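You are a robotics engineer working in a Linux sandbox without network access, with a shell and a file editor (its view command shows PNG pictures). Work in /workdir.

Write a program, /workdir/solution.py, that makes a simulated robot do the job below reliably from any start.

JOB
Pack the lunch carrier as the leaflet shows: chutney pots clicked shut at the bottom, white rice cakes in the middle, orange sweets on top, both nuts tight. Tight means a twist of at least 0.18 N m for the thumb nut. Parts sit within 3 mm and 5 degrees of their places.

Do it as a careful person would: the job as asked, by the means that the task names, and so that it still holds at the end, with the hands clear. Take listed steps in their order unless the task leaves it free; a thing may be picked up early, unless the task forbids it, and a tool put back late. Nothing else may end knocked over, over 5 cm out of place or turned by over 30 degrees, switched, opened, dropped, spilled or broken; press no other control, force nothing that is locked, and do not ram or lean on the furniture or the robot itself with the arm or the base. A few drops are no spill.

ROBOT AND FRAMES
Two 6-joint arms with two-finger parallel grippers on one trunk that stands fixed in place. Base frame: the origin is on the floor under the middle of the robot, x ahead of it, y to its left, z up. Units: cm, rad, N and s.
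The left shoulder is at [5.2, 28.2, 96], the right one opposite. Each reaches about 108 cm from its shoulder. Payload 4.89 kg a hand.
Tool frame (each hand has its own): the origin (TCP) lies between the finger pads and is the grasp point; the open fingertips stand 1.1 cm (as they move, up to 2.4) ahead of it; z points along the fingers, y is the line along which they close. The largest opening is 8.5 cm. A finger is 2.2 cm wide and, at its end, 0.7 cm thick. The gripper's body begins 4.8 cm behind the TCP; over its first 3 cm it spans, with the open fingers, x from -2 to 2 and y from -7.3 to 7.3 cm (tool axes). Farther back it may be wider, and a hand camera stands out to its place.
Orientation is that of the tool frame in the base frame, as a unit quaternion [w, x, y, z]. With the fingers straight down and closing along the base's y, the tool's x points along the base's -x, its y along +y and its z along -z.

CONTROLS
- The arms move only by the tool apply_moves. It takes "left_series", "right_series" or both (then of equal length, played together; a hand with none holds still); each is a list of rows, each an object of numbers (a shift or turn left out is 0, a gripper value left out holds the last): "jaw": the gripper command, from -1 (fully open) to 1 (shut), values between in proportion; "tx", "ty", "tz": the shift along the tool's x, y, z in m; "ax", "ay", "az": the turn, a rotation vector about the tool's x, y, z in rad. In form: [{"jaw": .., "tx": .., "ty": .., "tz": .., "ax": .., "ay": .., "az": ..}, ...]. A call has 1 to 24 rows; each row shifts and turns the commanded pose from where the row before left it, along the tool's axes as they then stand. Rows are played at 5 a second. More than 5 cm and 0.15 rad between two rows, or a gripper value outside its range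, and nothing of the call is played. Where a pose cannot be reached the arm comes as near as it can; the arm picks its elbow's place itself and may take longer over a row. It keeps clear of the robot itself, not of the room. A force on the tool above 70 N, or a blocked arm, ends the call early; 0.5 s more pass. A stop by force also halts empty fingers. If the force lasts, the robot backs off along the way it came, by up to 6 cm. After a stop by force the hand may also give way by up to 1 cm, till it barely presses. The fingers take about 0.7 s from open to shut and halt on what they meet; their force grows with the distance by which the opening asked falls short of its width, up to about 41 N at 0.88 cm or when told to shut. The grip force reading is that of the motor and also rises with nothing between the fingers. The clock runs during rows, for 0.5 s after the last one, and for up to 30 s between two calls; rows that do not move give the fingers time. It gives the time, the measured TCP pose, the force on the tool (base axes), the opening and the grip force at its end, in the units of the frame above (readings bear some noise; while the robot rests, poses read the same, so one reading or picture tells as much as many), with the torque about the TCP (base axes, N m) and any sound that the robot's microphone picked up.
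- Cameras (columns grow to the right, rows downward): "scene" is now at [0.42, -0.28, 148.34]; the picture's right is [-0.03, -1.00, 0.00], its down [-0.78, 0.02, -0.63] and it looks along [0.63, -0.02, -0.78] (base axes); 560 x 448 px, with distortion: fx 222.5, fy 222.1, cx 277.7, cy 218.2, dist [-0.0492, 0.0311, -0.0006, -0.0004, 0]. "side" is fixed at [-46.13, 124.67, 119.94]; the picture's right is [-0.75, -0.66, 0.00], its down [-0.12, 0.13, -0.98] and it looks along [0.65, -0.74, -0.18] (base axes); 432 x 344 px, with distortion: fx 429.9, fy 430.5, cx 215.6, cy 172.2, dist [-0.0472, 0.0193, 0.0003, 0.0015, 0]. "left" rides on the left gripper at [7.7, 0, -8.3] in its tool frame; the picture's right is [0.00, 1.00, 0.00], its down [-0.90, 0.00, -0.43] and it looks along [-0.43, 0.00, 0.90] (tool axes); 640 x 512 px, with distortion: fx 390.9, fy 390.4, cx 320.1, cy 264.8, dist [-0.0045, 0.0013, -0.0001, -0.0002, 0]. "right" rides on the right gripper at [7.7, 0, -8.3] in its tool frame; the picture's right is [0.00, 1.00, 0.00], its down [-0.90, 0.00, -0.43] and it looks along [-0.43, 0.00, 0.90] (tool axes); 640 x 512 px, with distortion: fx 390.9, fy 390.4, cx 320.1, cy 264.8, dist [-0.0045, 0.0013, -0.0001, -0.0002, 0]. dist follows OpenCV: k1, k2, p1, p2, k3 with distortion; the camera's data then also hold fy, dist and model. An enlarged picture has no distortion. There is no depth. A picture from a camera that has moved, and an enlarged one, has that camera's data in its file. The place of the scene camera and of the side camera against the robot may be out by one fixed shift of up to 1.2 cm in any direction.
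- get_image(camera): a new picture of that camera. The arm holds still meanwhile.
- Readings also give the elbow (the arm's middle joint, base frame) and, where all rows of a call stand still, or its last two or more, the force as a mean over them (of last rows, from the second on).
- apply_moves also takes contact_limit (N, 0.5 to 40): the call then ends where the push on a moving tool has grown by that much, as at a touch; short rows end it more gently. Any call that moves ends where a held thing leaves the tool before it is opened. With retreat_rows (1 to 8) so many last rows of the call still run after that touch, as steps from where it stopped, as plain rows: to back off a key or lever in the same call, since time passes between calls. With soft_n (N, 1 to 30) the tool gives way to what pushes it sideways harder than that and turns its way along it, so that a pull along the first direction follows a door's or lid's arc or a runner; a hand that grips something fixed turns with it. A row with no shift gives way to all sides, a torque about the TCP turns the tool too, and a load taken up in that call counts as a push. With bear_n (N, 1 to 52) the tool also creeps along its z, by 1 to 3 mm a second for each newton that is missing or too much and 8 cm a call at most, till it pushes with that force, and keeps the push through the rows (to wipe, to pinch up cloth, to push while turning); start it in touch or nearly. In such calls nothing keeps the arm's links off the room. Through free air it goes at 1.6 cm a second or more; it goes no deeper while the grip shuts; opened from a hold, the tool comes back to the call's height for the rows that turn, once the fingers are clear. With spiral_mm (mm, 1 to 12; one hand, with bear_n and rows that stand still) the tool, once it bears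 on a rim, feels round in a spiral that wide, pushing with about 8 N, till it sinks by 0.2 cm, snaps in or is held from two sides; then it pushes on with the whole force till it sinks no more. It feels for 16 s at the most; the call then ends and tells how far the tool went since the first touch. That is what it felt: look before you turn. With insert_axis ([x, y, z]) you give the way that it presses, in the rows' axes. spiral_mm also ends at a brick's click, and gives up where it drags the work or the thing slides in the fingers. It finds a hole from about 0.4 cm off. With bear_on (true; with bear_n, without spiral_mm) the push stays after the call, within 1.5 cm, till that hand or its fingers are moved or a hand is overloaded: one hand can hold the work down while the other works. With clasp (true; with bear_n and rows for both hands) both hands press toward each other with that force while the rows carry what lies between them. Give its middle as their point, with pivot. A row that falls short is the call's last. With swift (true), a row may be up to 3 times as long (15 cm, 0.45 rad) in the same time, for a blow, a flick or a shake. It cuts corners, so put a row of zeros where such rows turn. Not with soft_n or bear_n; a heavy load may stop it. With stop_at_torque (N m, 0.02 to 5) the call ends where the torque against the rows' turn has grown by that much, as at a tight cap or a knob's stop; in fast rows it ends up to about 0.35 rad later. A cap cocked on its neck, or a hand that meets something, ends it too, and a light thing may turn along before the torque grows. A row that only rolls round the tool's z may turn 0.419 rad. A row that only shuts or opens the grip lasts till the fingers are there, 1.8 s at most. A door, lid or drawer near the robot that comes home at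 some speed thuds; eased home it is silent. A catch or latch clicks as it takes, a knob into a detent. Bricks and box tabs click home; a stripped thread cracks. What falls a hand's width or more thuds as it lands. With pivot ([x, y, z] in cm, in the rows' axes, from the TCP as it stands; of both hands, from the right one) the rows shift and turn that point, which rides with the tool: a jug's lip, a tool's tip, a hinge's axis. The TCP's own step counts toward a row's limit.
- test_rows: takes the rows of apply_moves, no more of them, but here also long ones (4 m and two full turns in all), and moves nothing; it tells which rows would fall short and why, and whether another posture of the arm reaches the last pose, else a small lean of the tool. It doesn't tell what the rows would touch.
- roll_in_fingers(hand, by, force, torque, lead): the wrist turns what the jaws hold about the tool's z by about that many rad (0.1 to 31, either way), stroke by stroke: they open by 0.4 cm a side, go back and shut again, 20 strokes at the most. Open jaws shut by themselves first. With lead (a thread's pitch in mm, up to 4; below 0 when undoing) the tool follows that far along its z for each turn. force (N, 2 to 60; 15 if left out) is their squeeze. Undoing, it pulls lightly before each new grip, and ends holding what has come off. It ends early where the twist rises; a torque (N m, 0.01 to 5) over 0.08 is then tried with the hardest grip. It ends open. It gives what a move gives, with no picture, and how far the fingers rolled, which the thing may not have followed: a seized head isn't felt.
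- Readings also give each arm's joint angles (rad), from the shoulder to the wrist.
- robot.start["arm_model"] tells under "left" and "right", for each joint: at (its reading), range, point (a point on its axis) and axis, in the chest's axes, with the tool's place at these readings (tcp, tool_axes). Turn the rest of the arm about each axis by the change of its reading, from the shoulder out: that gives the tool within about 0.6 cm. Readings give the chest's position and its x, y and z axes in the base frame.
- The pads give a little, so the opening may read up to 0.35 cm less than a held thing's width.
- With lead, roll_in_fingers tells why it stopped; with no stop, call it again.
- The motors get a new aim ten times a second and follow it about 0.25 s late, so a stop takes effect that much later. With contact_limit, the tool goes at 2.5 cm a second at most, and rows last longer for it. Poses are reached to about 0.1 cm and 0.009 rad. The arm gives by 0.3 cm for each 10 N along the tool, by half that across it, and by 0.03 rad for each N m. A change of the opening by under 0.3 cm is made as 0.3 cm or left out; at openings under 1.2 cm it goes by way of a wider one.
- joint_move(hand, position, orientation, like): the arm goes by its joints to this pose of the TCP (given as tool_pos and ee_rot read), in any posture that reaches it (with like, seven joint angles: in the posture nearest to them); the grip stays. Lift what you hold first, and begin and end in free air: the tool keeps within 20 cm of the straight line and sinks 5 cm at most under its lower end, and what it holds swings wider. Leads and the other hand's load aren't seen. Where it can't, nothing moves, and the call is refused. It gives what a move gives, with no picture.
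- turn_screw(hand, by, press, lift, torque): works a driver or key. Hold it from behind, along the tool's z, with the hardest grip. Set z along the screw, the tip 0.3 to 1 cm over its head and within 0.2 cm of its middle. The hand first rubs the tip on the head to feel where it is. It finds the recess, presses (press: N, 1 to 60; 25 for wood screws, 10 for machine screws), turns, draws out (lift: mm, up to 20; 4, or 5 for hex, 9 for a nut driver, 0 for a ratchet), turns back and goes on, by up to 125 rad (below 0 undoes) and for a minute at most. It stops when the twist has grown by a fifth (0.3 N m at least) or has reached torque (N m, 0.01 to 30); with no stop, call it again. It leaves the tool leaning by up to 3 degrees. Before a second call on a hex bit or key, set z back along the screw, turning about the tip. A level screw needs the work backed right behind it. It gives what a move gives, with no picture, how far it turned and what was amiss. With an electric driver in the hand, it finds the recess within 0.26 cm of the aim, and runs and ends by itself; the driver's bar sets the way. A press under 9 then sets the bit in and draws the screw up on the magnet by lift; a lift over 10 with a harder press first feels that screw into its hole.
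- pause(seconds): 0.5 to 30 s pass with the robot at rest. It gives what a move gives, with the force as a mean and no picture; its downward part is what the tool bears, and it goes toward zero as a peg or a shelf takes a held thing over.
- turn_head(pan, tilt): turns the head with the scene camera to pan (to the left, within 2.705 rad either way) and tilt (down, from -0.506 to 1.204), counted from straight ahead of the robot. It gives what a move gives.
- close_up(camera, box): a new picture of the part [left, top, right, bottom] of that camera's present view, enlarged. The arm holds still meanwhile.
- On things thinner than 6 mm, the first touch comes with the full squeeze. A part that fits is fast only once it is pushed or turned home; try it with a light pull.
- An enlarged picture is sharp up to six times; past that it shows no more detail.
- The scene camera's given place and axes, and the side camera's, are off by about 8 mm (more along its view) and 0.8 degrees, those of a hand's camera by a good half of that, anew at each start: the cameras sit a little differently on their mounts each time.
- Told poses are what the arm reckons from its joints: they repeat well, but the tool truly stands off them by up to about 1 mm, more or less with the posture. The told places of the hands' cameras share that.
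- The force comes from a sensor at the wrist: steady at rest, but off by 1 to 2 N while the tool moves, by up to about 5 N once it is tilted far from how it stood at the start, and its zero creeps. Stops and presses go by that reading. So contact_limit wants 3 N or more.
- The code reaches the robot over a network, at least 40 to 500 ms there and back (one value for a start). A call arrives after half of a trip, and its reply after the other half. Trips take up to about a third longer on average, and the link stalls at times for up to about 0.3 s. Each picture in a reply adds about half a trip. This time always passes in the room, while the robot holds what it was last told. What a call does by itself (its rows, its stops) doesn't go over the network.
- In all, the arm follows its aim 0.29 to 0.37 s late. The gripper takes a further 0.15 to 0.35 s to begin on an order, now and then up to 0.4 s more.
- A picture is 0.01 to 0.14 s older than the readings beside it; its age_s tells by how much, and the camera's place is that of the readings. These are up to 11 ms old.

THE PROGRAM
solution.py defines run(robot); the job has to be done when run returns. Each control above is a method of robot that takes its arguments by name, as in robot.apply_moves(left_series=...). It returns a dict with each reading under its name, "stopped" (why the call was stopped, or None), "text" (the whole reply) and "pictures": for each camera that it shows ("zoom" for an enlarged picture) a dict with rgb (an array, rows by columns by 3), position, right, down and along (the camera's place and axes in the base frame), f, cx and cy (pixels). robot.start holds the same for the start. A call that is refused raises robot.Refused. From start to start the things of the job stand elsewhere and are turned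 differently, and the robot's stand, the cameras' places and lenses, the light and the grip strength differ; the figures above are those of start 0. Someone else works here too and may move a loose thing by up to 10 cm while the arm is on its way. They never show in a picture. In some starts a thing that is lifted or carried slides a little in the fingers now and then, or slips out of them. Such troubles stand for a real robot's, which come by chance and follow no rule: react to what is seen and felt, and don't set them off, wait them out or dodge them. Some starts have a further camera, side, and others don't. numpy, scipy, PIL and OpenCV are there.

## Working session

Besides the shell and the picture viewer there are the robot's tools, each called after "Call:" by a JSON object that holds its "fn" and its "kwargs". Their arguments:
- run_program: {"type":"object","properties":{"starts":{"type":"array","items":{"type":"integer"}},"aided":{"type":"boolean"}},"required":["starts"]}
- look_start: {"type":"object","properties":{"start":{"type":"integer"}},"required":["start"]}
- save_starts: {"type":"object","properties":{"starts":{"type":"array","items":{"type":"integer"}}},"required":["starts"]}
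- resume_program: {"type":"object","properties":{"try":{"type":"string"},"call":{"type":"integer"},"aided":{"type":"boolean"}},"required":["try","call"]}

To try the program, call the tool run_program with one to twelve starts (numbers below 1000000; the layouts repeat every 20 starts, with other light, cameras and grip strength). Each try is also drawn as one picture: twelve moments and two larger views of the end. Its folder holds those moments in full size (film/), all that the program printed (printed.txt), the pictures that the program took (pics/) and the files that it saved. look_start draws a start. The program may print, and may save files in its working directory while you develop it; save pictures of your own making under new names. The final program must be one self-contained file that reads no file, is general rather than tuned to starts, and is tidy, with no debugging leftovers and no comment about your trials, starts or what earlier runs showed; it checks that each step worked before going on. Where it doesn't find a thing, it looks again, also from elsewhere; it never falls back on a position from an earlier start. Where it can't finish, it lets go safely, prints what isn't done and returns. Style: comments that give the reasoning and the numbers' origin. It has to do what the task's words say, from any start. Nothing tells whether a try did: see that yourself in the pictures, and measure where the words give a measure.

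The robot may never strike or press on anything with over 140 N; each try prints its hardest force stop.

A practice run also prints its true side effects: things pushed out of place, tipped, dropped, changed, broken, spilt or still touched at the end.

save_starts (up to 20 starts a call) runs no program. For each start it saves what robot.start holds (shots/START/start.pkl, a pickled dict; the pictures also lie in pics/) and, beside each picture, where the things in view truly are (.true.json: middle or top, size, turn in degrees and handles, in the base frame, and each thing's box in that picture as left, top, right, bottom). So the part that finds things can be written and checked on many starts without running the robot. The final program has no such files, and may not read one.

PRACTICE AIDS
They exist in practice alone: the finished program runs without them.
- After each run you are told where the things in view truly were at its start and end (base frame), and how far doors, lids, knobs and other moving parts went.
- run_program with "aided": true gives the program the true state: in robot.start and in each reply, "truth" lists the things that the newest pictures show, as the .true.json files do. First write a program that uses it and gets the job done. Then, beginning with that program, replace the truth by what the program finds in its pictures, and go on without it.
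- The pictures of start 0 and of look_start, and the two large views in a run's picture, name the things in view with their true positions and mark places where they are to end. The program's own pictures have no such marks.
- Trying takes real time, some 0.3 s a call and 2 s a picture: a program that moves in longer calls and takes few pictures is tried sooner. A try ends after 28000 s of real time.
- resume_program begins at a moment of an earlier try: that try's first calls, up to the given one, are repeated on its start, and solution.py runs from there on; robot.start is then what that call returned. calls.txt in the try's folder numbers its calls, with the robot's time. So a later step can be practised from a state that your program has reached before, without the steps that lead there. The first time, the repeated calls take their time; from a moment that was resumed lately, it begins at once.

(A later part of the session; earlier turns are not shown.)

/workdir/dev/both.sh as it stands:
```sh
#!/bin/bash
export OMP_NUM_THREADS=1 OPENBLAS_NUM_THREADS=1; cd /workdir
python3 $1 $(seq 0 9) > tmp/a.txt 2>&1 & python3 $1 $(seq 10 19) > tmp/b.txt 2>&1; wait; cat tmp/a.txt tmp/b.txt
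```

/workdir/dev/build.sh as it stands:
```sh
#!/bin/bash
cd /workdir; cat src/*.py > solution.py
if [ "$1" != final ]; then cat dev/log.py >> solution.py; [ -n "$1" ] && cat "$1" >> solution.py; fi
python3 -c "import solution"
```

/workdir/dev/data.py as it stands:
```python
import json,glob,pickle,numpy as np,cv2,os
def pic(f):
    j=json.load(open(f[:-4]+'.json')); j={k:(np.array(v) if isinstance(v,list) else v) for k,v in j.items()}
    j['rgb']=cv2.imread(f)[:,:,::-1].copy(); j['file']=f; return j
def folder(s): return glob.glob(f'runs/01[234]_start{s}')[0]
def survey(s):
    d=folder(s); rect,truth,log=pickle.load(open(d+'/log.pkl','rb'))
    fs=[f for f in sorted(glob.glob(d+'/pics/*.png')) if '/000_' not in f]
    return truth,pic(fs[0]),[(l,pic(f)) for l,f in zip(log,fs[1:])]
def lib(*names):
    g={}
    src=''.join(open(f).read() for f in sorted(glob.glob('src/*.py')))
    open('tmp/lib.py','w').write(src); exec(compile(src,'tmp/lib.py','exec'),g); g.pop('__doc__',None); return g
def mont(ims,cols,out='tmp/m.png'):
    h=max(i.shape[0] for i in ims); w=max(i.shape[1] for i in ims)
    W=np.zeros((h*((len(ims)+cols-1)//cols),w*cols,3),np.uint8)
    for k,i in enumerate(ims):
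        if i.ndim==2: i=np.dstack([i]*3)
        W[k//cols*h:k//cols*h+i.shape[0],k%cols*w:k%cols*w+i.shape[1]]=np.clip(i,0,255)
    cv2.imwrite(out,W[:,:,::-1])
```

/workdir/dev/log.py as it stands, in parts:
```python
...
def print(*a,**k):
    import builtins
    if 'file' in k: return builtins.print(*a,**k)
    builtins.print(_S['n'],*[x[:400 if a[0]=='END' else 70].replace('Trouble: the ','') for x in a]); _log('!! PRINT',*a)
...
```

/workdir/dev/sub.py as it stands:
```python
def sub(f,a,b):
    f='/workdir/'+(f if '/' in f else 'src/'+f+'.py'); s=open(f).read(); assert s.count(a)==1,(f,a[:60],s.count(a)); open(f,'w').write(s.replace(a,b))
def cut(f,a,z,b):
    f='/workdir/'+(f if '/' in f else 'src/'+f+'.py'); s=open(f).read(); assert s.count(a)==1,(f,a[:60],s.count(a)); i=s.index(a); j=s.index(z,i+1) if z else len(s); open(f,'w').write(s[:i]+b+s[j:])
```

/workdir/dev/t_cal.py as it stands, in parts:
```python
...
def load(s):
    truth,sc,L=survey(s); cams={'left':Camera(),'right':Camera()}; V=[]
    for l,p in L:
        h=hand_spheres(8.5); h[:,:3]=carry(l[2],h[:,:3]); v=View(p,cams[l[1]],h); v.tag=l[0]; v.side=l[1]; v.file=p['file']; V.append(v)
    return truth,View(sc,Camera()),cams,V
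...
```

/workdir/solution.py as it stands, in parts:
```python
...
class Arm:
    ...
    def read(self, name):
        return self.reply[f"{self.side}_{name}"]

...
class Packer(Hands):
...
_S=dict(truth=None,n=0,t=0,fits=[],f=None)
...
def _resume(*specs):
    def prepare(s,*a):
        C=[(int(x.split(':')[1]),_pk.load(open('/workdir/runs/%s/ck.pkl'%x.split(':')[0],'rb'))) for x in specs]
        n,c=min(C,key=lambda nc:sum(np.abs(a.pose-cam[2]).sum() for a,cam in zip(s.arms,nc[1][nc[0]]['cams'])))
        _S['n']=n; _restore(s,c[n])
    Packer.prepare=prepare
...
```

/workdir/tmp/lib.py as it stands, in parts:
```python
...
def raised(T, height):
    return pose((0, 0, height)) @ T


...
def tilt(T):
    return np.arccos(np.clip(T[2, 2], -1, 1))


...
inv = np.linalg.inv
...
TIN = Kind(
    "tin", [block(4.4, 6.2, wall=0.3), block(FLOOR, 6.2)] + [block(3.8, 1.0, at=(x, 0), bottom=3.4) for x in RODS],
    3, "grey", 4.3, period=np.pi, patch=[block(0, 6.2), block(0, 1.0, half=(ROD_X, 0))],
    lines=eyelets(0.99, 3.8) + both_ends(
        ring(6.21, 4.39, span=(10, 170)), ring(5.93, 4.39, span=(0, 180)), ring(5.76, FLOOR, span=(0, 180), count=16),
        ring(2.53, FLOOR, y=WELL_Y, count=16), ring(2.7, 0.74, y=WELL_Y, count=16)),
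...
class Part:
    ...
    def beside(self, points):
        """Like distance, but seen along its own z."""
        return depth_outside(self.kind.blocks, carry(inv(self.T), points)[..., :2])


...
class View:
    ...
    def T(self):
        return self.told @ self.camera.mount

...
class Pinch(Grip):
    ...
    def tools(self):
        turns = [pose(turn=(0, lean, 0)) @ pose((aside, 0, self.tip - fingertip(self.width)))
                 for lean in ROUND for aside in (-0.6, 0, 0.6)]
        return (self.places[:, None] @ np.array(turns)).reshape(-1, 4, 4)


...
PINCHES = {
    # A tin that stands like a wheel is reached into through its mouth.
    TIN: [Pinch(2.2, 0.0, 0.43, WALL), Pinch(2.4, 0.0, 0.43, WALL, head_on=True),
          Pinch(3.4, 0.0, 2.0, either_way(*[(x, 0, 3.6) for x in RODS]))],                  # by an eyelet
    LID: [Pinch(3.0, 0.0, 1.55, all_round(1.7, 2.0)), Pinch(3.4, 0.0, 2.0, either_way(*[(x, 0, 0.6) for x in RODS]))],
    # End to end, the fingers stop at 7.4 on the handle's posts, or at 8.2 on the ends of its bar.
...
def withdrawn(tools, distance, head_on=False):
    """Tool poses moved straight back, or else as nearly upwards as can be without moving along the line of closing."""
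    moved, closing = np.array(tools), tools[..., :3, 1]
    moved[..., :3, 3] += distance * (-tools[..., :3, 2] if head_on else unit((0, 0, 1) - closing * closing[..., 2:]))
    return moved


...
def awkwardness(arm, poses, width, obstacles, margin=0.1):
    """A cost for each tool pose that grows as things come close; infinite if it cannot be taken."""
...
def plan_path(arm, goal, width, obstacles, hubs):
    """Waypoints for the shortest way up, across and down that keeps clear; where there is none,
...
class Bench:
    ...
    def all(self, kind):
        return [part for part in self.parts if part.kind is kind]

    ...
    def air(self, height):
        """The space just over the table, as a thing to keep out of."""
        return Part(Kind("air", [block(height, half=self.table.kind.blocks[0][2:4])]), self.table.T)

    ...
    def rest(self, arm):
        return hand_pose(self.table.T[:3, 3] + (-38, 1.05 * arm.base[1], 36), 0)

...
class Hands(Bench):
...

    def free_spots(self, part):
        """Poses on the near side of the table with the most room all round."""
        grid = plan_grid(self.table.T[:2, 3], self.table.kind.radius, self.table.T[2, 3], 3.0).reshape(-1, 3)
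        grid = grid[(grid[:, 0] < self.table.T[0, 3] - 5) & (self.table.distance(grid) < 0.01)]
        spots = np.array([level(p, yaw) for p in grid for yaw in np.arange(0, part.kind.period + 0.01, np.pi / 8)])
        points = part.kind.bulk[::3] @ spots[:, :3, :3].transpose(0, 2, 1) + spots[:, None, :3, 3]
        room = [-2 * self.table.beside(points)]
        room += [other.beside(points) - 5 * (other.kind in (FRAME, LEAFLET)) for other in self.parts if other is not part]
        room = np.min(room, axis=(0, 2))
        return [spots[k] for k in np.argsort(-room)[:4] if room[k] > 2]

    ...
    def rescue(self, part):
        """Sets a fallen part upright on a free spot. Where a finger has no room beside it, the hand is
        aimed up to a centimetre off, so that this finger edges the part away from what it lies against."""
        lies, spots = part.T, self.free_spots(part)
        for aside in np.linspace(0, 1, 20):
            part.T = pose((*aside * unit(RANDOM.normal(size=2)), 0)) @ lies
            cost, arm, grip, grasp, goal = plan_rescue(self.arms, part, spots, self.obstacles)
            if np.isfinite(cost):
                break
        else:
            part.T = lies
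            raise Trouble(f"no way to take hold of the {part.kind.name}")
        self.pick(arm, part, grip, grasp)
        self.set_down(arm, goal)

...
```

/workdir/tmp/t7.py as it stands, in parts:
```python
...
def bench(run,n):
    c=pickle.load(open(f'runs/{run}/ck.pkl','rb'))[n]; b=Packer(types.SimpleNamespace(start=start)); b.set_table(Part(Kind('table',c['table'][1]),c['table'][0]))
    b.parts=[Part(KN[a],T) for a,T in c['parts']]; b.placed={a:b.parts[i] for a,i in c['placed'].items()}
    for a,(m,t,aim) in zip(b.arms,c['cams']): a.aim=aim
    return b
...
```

View /workdir/runs/067_start121/film.png

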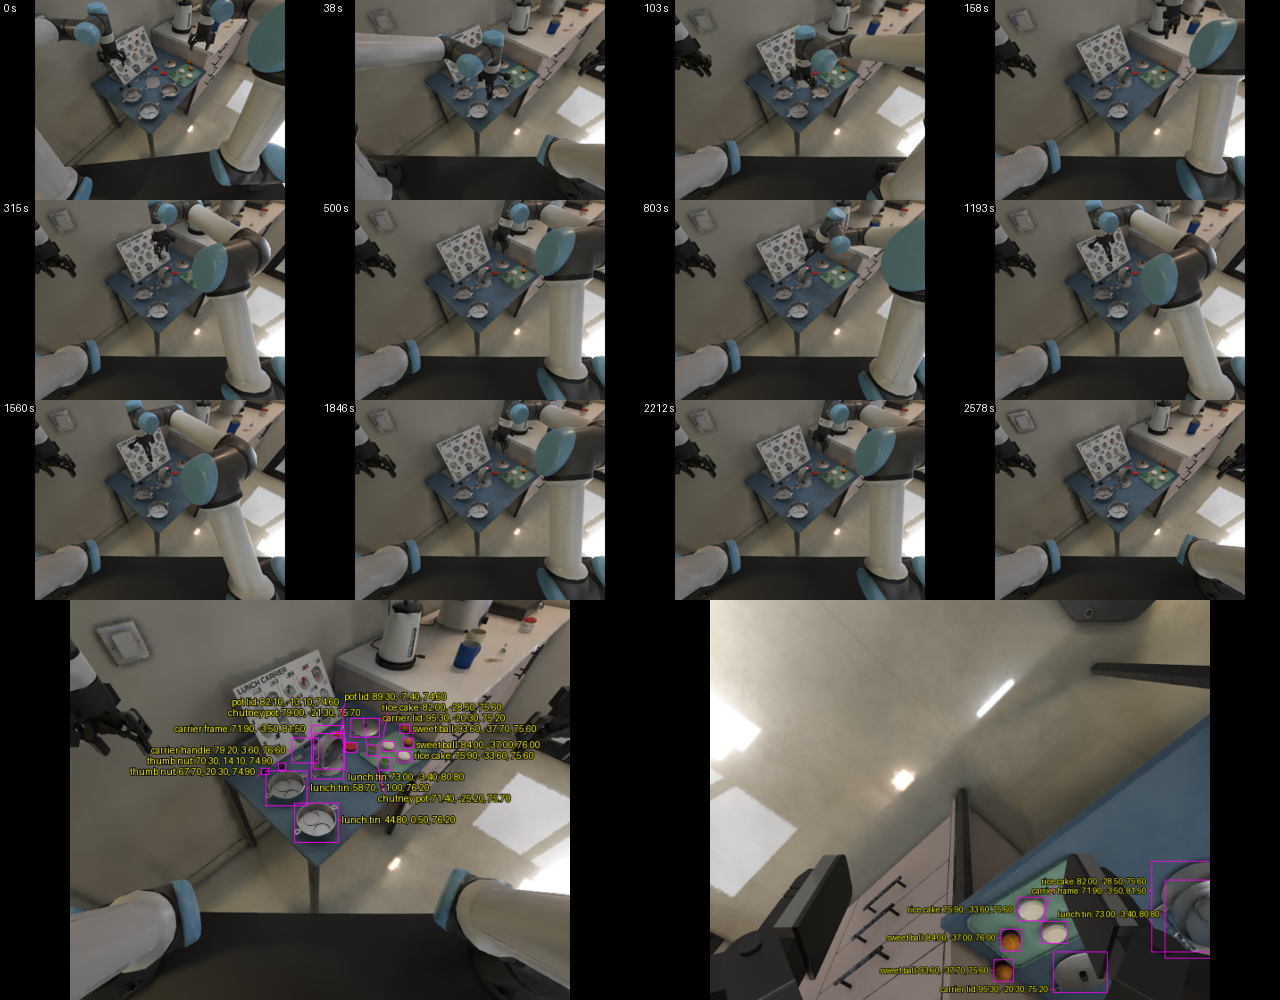

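```bash
cd /workdir && dev/build.sh && cat tmp/t7.py | head -30; cat > tmp/t8.py <<'E'
import sys; sys.path.insert(0,'dev'); sys.path.insert(0,'tmp')
from t7 import *
b=bench('066_start121',85)
p=[p for p in b.loose if tilt(p.T)>.02][0]
print(p.T.round(2)); print(b.placed[0].T.round(2))
spots=b.free_spots(p); print('spots',[s[:2,3] for s in spots])
obstacles=b.obstacles; others=[o for o in obstacles if o is not p]
for arm,grip in itertools.product(b.arms,PINCHES[TIN]):
    g=grip.tools(); t=p.T@g
    u=(-t[:,2,2]>np.cos(np.radians(65)))&(grip.head_on|(np.abs(t[:,2,1])<.6))
    g,t=g[u],t[u]
    way=[withdrawn(t,d,grip.head_on) for d in (0,1.5,3,5)]
    cs=[awkwardness(arm,w,grip.wide,obstacles,.03) for w in way]
    c=sum(cs); ok=np.isfinite(c)&np.isfinite(awkwardness(arm,t,grip.width,others,.03))
    print(arm.side,grip.wide,grip.head_on,len(g),[np.isfinite(x).sum() for x in cs],ok.sum(),np.unique(np.degrees(np.arccos(np.clip(-g[ok,2,2],-1,1))).round()))
    for o in obstacles:
        n=np.isinf(awkwardness(arm,t,grip.wide,[o],.03)).sum()-np.isinf(awkwardness(arm,t,grip.wide,[b.table],.03)).sum()
        if n>0: print('    ',o.kind.name,n)
E
OMP_NUM_THREADS=1 python3 tmp/t8.py
```

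```text
import sys; sys.path.insert(0,'dev')
from t_wide import *
import types
start=pickle.load(open('shots/1/start.pkl','rb'))
print(start['arm_model']['right']['range'])
def bench(run,n):
    c=pickle.load(open(f'runs/{run}/ck.pkl','rb'))[n]; b=Packer(types.SimpleNamespace(start=start)); b.set_table(Part(Kind('table',c['table'][1]),c['table'][0]))
    b.parts=[Part(KN[a],T) for a,T in c['parts']]; b.placed={a:b.parts[i] for a,i in c['placed'].items()}
    for a,(m,t,aim) in zip(b.arms,c['cams']): a.aim=aim
    return b
W=[]
def show(b,arm,goal,w):
    hubs=b.table.T[:3,3]+[(-22,.2*arm.base[1],32),(-18,.65*arm.base[1],32)]
    way=[arm.aim]+plan_path(arm,goal,w,b.obstacles+[b.air(3.5)],hubs); W.append((arm.side,way))
    P=np.array([T for A,B in zip(way,way[1:]) for T in arm.line(A,B,3)]); sp,roll,mid,rad=arm.posture(P,hand_spheres(w)); be=arm.bearing(P)
    d=(np.linalg.norm(mid[:,:-12,None]-mid[:,None,-6:],axis=3)-rad[:-12,None]-4.6).min((1,2))
    for k in range(0,len(P),3):
        z=P[k,:3,2]; print(P[k,:3,3].round(0),'spare %.0f roll %.2f  z: ahead %.2f left %.2f self %.1f'%(sp[k],roll[k],z@[np.cos(be[k]),np.sin(be[k]),0],z@[-np.sin(be[k]),np.cos(be[k]),0],d[k]))
    print()
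if __name__=='__main__':
  for n in(736,772):
    b=bench('062_start101',n); q=b.all(HANDLE)[0]; c,arm,grip,grasp,goal=plan_rescue(b.arms,q,b.free_spots(q),b.obstacles)
    if n==736: show(b,arm,withdrawn(q.T@grasp,5),8.5)
    else: arm.aim=raised(q.T@grasp,2); arm.held,arm.held_at=q,inv(grasp); show(b,arm,raised(goal@grasp,5.5),7.4)
  pickle.dump(W,open('tmp/ways.pkl','wb'))
[[-2.96706, 2.96706], [-1.65806, 1.95477], [0.0, 0.0], [0.03491, 2.86234], [-1.15192, 4.76475], [-2.96706, 2.96706], [-3.05433, 3.05433]]
[[ 0.74  0.15 -0.66 74.45]
 [-0.64 -0.13 -0.76 -1.71]
 [-0.2   0.98  0.   80.88]
 [ 0.    0.    0.    1.  ]]
[[ 0.76  0.66  0.   71.96]
 [-0.66  0.76  0.   -3.46]
 [ 0.    0.    1.   73.99]
 [ 0.    0.    0.    1.  ]]
spots []
left 2.2 False 1092 [np.int64(6), np.int64(0), np.int64(0), np.int64(148)] 0 []
     wall 24
     frame 566
     leaflet 96
     tin 720
left 2.4 True 1740 [np.int64(20), np.int64(66), np.int64(92), np.int64(240)] 14 [40.]
     frame 704
     leaflet 70
     tin 38
     tin 1010
left 3.4 False 0 [np.int64(0), np.int64(0), np.int64(0), np.int64(0)] 0 []
right 2.2 False 1092 [np.int64(13), np.int64(4), np.int64(0), np.int64(156)] 0 []
     frame 604
     tin 689
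right 2.4 True 1740 [np.int64(28), np.int64(107), np.int64(195), np.int64(424)] 20 [30. 40.]
     frame 787
     tin 1018
right 3.4 False 0 [np.int64(0), np.int64(0), np.int64(0), np.int64(0)] 0 []
```

```bash
cd /workdir && cat > tmp/e.py <<'E'
import sys; sys.path.insert(0,'dev')
from sub import *
sub('g_pack','''    def free_spots(self, part):
        """Poses on the near side of the table with the most room all round."""''','''    def free_spots(self, part, berth=5):
        """Poses on the near side of the table with the most room all round, and a wider berth of what is tall."""''')
sub('g_pack','''other.beside(points) - 5 * (other''','''other.beside(points) - berth * (other''')
sub('g_pack','''lies, spots = part.T, self.free_spots(part)''','''lies, spots = part.T, self.free_spots(part) or self.free_spots(part, berth=0)''')
E
python3 tmp/e.py && dev/build.sh && cat > tmp/t8.py <<'E'
import sys; sys.path.insert(0,'dev'); sys.path.insert(0,'tmp')
from t7 import *
import glob
b=bench('066_start121',85)
p=[p for p in b.loose if tilt(p.T)>.02][0]; T=p.T
hubs=lambda arm:b.table.T[:3,3]+[(-22,.2*arm.base[1],32),(-18,.65*arm.base[1],32)]
o=[]
def pick(arm,part,grip,grasp):
    o[:]=[grasp,grip]; print(arm.side,grip.head_on,(part.T@grasp).round(2))
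    arm.aim=b.rest(arm); arm.held=None; plan_path(arm,withdrawn(part.T@grasp,5,grip.head_on),grip.wide,b.obstacles+[b.air(3.5)],hubs(arm))
def sd(arm,goal):
    arm.aim=raised(p.T@o[0],2); arm.held,arm.held_at=p,inv(o[0]); w=plan_path(arm,raised(goal@o[0],5.5),o[1].width,b.obstacles+[b.air(3.5)],hubs(arm)); print([x[:3,3].round(0) for x in w],np.degrees(tilt(goal)),goal[:3,3])
b.pick,b.set_down=pick,sd
Hands.rescue(b,p)
# spots for each kind at the first step, over all layouts
for run in sorted(glob.glob('runs/06[45]_*'))[:20]:
    if not os.path.exists(run+'/ck.pkl'): continue
    C=pickle.load(open(run+'/ck.pkl','rb')); n=min(n for n,c in C.items() if len(c['parts'])==18); b=bench(run[5:],n); out=[]
    for t in b.all(TIN):
        T0=t.T; t.T=b.placed[0].T; out.append((len(b.free_spots(t)),len(b.free_spots(t,0)))); t.T=T0
    print(run,out)
E
OMP_NUM_THREADS=1 python3 tmp/t8.py
```

```text
[[-2.96706, 2.96706], [-1.65806, 1.95477], [0.0, 0.0], [0.03491, 2.86234], [-1.15192, 4.76475], [-2.96706, 2.96706], [-3.05433, 3.05433]]
right True [[-0.8  -0.57  0.18 68.4 ]
 [-0.15  0.49  0.86 -2.63]
 [-0.57  0.66 -0.48 85.54]
 [ 0.    0.    0.    1.  ]]
[array([ 68.,  -3., 100.]), array([ 54., -16.,  88.]), array([ 54., -16.,  84.])] 0.0 [ 58.12 -12.13  73.99]
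runs/064_start104 [(4, 4), (4, 4), (0, 4)]
runs/064_start105 [(4, 4), (4, 4), (4, 4)]
runs/064_start106 [(4, 4), (4, 4), (0, 4)]
runs/064_start107 [(4, 4), (0, 4), (4, 4)]
runs/064_start108 [(4, 4), (4, 4), (0, 4)]
runs/064_start109 [(4, 4), (4, 4), (0, 4)]
runs/064_start110 [(4, 4), (4, 4), (0, 4)]
runs/064_start111 [(4, 4), (4, 4), (1, 4)]
runs/064_start112 [(4, 4), (0, 4), (4, 4)]
runs/064_start113 [(0, 4), (4, 4), (4, 4)]
runs/064_start114 [(4, 4), (4, 4), (0, 4)]
runs/064_start115 [(4, 4), (4, 4), (4, 4)]
```

```bash
cd /workdir && cat > tmp/r.py <<'E'
_resume('066_start121:85')
_un=Packer.undone
Packer.undone=lambda s: [] if 1 in s.placed or _S['n']>190 else _un(s)
E
dev/build.sh tmp/r.py && tail -3 solution.py
```

```text
_resume('066_start121:85')
_un=Packer.undone
Packer.undone=lambda s: [] if 1 in s.placed or _S['n']>190 else _un(s)
```

Call:
{"fn": "resume_program", "kwargs": {"try": "066_start121", "call": 85, "aided": true}}

```text
start 121: the program ran to its end; ended at 351 s after 60 calls; force stops 0; side effects: none; picture: runs/068_start121/film.png
truly, at the start (base frame, cm): carrier frame middle [71.9, -3.5, 81.5], turned -41.0 degrees; lunch tin middle [60.6, -15.0, 76.2], turned -41.0 degrees; lunch tin middle [44.8, 0.5, 76.2], turned -52.0 degrees; lunch tin middle [58.7, 11.0, 76.2], turned -52.0 degrees; carrier lid middle [95.3, -20.3, 75.2], turned -39.0 degrees; carrier handle middle [79.2, 3.6, 76.6], turned -52.0 degrees; chutney pot middle [71.4, -25.2, 75.7], turned 106.0 degrees; rice cake middle [75.9, -33.6, 75.6], turned 130.0 degrees; sweet ball middle [84.0, -37.0, 76.0], turned -160.0 degrees; chutney pot middle [79.0, -21.3, 75.7], turned -166.0 degrees; rice cake middle [82.0, -28.5, 75.6], turned 130.0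 degrees; sweet ball middle [93.6, -37.7, 75.6], turned 79.0 degrees; pot lid middle [82.1, -13.1, 74.6], turned 151.0 degrees; thumb nut middle [67.7, 20.3, 74.9], turned -21.0 degrees; pot lid middle [89.3, -7.4, 74.6], turned 137.0 degrees; thumb nut middle [70.3, 14.1, 74.9], turned 79.0 degrees
truly, at the end (base frame, cm): carrier frame middle [71.9, -3.5, 81.5], turned -41.0 degrees; lunch tin middle [71.9, -3.4, 76.8], turned 139.0 degrees; lunch tin middle [44.8, 0.5, 76.2], turned -52.0 degrees; lunch tin middle [58.7, 11.0, 76.2], turned -52.0 degrees; carrier lid middle [95.3, -20.3, 75.2], turned -39.0 degrees; carrier handle middle [79.2, 3.6, 76.6], turned -52.0 degrees; chutney pot middle [71.4, -25.2, 75.7], turned 106.0 degrees; rice cake middle [75.9, -33.6, 75.6], turned 130.0 degrees; sweet ball middle [84.0, -37.0, 76.0], turned -160.0 degrees; chutney pot middle [79.0, -21.3, 75.7], turned -166.0 degrees; rice cake middle [82.0, -28.5, 75.6], turned 130.0 degrees; sweet ball middle [93.6, -37.7, 75.6], turned 79.0 degrees; pot lid middle [82.1, -13.1, 74.6], turned 151.0 degrees; thumb nut middle [67.7, 20.3, 74.9], turned -21.0 degrees; pot lid middle [89.3, -7.4, 74.6], turned 137.0 degrees; thumb nut middle [70.3, 14.1, 74.9], turned 79.0 degrees
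145 The carrier is packed.
```

```bash
cd /workdir; cut -c1-190 runs/068_start121/log.txt | head -50; dev/build.sh; OMP_NUM_THREADS=1 dev/both.sh dev/fake.py 2>&1 | cut -c1-200 | awk '{print $1,$2,"...",$(NF-5),$(NF-4),$(NF-3),$(NF-2),$(NF-1),$NF}'
```

```text
  85    0.0 RESCUE tin
  85    0.0   rescue plan tin[74.5 -1.7 80.9]t89 cost 5.34 right width 0.43 hand 61 -> 40 goal [ 58.12 -12.13  73.99] t0 3.7s
  86  227.5      apply r  [78.04, -12.02, 99.18] F [-0.6, 0.5, -1.2] Mz 0.01 w 2.39 g 0.0  
  88  231.8   fit reach tin q 0.82 moved [ 0.   -0.07  0.02] [-0.  0. -0.] err [-0.01  0.02  0.01] tilt 90 yaw -11.4
  92  240.8      apply r {'contact_limit': 5} [68.4, -2.62, 85.44] F [-0.4, 0.3, -1.4] Mz -0.01 w 2.39 g 0.1  
  93  242.1      apply r  [68.39, -2.61, 85.41] F [-0.3, 0.1, -1.6] Mz 0.0 w 0.53 g 28.5  
  99  256.1      apply r {'contact_limit': 4} [53.71, -16.3, 79.03] F [-0.3, 0.6, 0.7] Mz -0.01 w 0.53 g 28.8  
 100  257.9      apply r {'contact_limit': 3} [53.74, -16.29, 78.74] F [-0.9, -0.5, 1.7] Mz 0.08 w 0.53 g 28.7  the force on the tool changed by as much as was as
 101  259.1      apply r  [53.74, -16.28, 78.74] F [-0.7, 0.0, 1.4] Mz 0.05 w 2.39 g 0.1  
 102  260.8 EXAMINE tin
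 105  270.7      apply r  [58.14, -2.26, 94.75] F [-0.6, 0.4, -0.6] Mz 0.0 w 8.49 g 0.0  
 112  281.4   search tin[ 58.1 -12.1  74. ] near [ 58.12 -12.13  76.19] views 4 score 1.77 q 0.92 err [ 0.1  -0.02  0.04] tilt 0 yaw 0.2 8s
 112  281.4   examined True tin[ 58.1 -12.1  74. ]
 114  292.5   fit follow_carrier frame q 0.92 moved [-0.02  0.    0.  ] [0.  0.  0.1] err [ 0.05  0.06 -0.01] tilt 0 yaw 0.1
 114  292.5   fit find_rods frame q 0.90 moved [0.01 0.   0.  ] [ 0.  0. -0.] err [ 0.05  0.06 -0.01] tilt 0 yaw 0.1
 114  292.5   placed 0
 114  292.5   plan handle [79.28  3.65] cost 0.28 left lean -0 yaw -52 -> -41 [71.95 -3.44 91.99] 0.0s
 114  292.5   plan pot lid [ 82.15 -13.13] cost 1.07 right lean -0 yaw 80 -> 19 [71.95 -3.44 91.99] 0.0s
 114  292.5   plan pot lid [89.37 -7.42] cost 1.46 right lean -0 yaw 30 -> 19 [71.95 -3.44 91.99] 0.1s
 114  292.5   plan thumb nut [70.31 14.12] cost 0.51 right lean -0 yaw 50 -> 19 [71.95 -3.44 91.99] 0.0s
 114  292.5   plan tin [ 58.1  -12.12] cost 0.11 left lean -0 yaw -96 -> -41 [71.95 -3.44 91.99] 0.0s
 114  292.5 PUT 1
 114  292.5   plan tin [58.7  10.96] cost 0.27 left lean -0 yaw -52 -> -41 [71.95 -3.44 74.59] 0.0s
 114  292.5   plan tin [44.87  0.5 ] cost 0.22 left lean -0 yaw -52 -> -41 [71.95 -3.44 74.59] 0.0s
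 114  292.5   plan tin [ 58.1  -12.12] cost 0.21 left lean -0 yaw -96 -> -41 [71.95 -3.44 74.59] 0.0s
 115  294.6      apply l  [41.11, 41.0, 109.94] F [0.0, 0.0, 0.2] Mz 0.01 w 2.48 g 0.0  
 119  305.1   fit reach tin q 0.92 moved [-0.03  0.08 -0.01] [ 0.  0. -0.] err [ 0.02 -0.04 -0.03] tilt 0 yaw 0.2
 123  311.2      apply l {'contact_limit': 5} [52.04, -11.51, 78.54] F [-0.1, 0.3, 0.9] Mz 0.02 w 2.48 g 0.1  
 124  312.7      apply l  [52.03, -11.51, 78.55] F [-0.3, 0.2, 1.0] Mz 0.0 w 0.43 g 27.7  
 125  312.7   fit check_hold tin q 0.87 moved [-0.04  0.04  0.  ] [0.  0.  0.1] err [-0.02 -0.08 -0.01] tilt 0 yaw 0.3
 125  312.7   fit check_hold tin q 0.85 moved [-0.04  0.03 -0.03] [ 0.  -0.1  0.1] err [-0.01 -0.08 -0.05] tilt 0 yaw 0.3
 128  318.6   fit check_hold tin q 0.79 moved [0.01 0.01 0.  ] [ 0.  -0.   0.1] err [ 0.02 -0.05  0.01] tilt 0 yaw 0.2
 128  318.6   fit check_hold tin q 0.79 moved [ 0.01 -0.01 -0.05] [0.3 0.1 0.1] err [ 0.04 -0.03 -0.04] tilt 0 yaw 0.2
 129  318.6   fit follow_carrier frame q 0.90 moved [-0.   -0.06  0.  ] [0. 0. 0.] err [ 0.02  0.02 -0.01] tilt 0 yaw 0.1
 133  325.4      apply l {'contact_limit': 4} [67.92, -7.96, 90.92] F [0.0, -0.2, -0.8] Mz 0.03 w 0.43 g 27.6  
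 134  325.4   fit check_hold tin q 0.83 moved [0.01 0.06 0.  ] [ 0.   0.  -0.1] err [-0.07 -0.02  0.06] tilt 0 yaw 0.1
 134  325.4   fit check_hold tin q 0.85 moved [-0.    0.01 -0.08] [0.3 0.1 0. ] err [-0.03  0.03 -0.02] tilt 0 yaw 0.2
 138  334.5      apply l {'contact_limit': 4} [67.92, -7.88, 79.55] F [0.0, -0.2, -0.4] Mz 0.03 w 0.43 g 28.3  
 139  336.8      apply l {'contact_limit': 3} [67.92, -7.87, 79.14] F [-0.7, -0.6, 0.9] Mz 0.03 w 0.43 g 28.5  the force on the tool changed by as much as was as
 140  338.1      apply l  [67.91, -7.87, 79.14] F [-0.4, -0.6, 0.8] Mz 0.03 w 1.61 g 0.2  
 143  345.5      apply l  [69.49, -5.88, 99.18] F [0.0, -0.2, 0.1] Mz 0.06 w 8.53 g 0.0  
 144  345.5   fit confirm tin q 0.99 moved [-0.15  0.1   0.05] [0. 0. 0.] err [-0.04  0.09  0.04] tilt 0 yaw 0.1
 144  345.5   fit find_rods frame q 0.83 moved [ 0.08 -0.1   0.  ] [ 0.   0.  -0.2] err [-0.04  0.07 -0.01] tilt 0 yaw -0.0
 144  345.5   placed 0 1
 145  350.8 !! PRINT The carrier is packed.
 145  350.8 real 94 s
0 [4, ... 0.1|nut R0 0.8|Hl 0.1 55d|nut L0
1 [4, ... R10 1.2|hand L0 0.1|nut R0 0.9|Hl
2 [4, ... 0.1|nut L0 1.2|Hr 0.2 55d|Hl 0.1
3 [4, ... 0.1 55d|Hl 0.1 55d|nut L0 1
4 [4, ... L0 0.8|Hr 0.2 55d|Hl 0.1 5
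5 [4, ... 0.1|nut L0 0.9|Hr 0.1 55d|Hl 0.1
6 [4, ... L0 0.8|Hr 0.2 55d|Hl 0.1 5
7 [4, ... 0.1|nut R0 0.8|Hl 0.1 55d|nut L0
8 [4, ... 0.1|nut R0 0.8|Hl 0.1 55d|nut L0
9 [4, ... 0.1|nut R0 0.8|Hl 0.1 55d|nut L
10 [4, ... 0.1|nut L0 0.8|Hr 0.2 55d|Hl 0.
11 [4, ... 0.3|nut R0 1.3|Hl 0.1 55d|nut L
12 [4, ... 0.1|nut L0 0.8|Hr 0.2 55d|Hl 0.1
13 [4, ... 0.1|nut L0 0.8|Hr 0.2 55d|Hl 0.
14 [4, ... 0.1|nut L0 0.8|Hr 0.2 55d|Hl 0.1
15 [4, ... 0.2|nut L0 0.8|Hr 0.1 55d|Hl 0
16 [4, ... 0.1|nut L0 0.8|Hr 0.2 55d|Hl 0.1
17 [3, ... L0 0.1|nut L10 1.8|Hl 0.1 55d|nut
18 [4, ... 0.1|nut R0 0.8|Hl 0.1 55d|nut L
19 [4, ... 0.1|nut L0 0.8|Hr 0.2 55d|Hl 0.1
```

```bash
cd /workdir && dev/build.sh final && wc -l solution.py && awk 'length>130' solution.py | wc -l; python3 -m pyflakes solution.py 2>&1 | head; python3 - <<'E'
import ast,re,collections
s=open('/workdir/solution.py').read(); t=ast.parse(s)
names=[n.name for n in ast.walk(t) if isinstance(n,(ast.FunctionDef,ast.ClassDef))]+[x.id for n in t.body if isinstance(n,ast.Assign) for tg in n.targets for x in ast.walk(tg) if isinstance(x,ast.Name)]
print([n for n in names if len(re.findall(r'\b'+n+r'\b',s))<2])
print(re.findall(r'open\(|pickle|truth|/workdir',s))
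E
cp solution.py dev/final_069.py; cp -r src dev/src_069
```

```text
1853 solution.py
0
python3.13: No module named pyflakes
[]
[]
```

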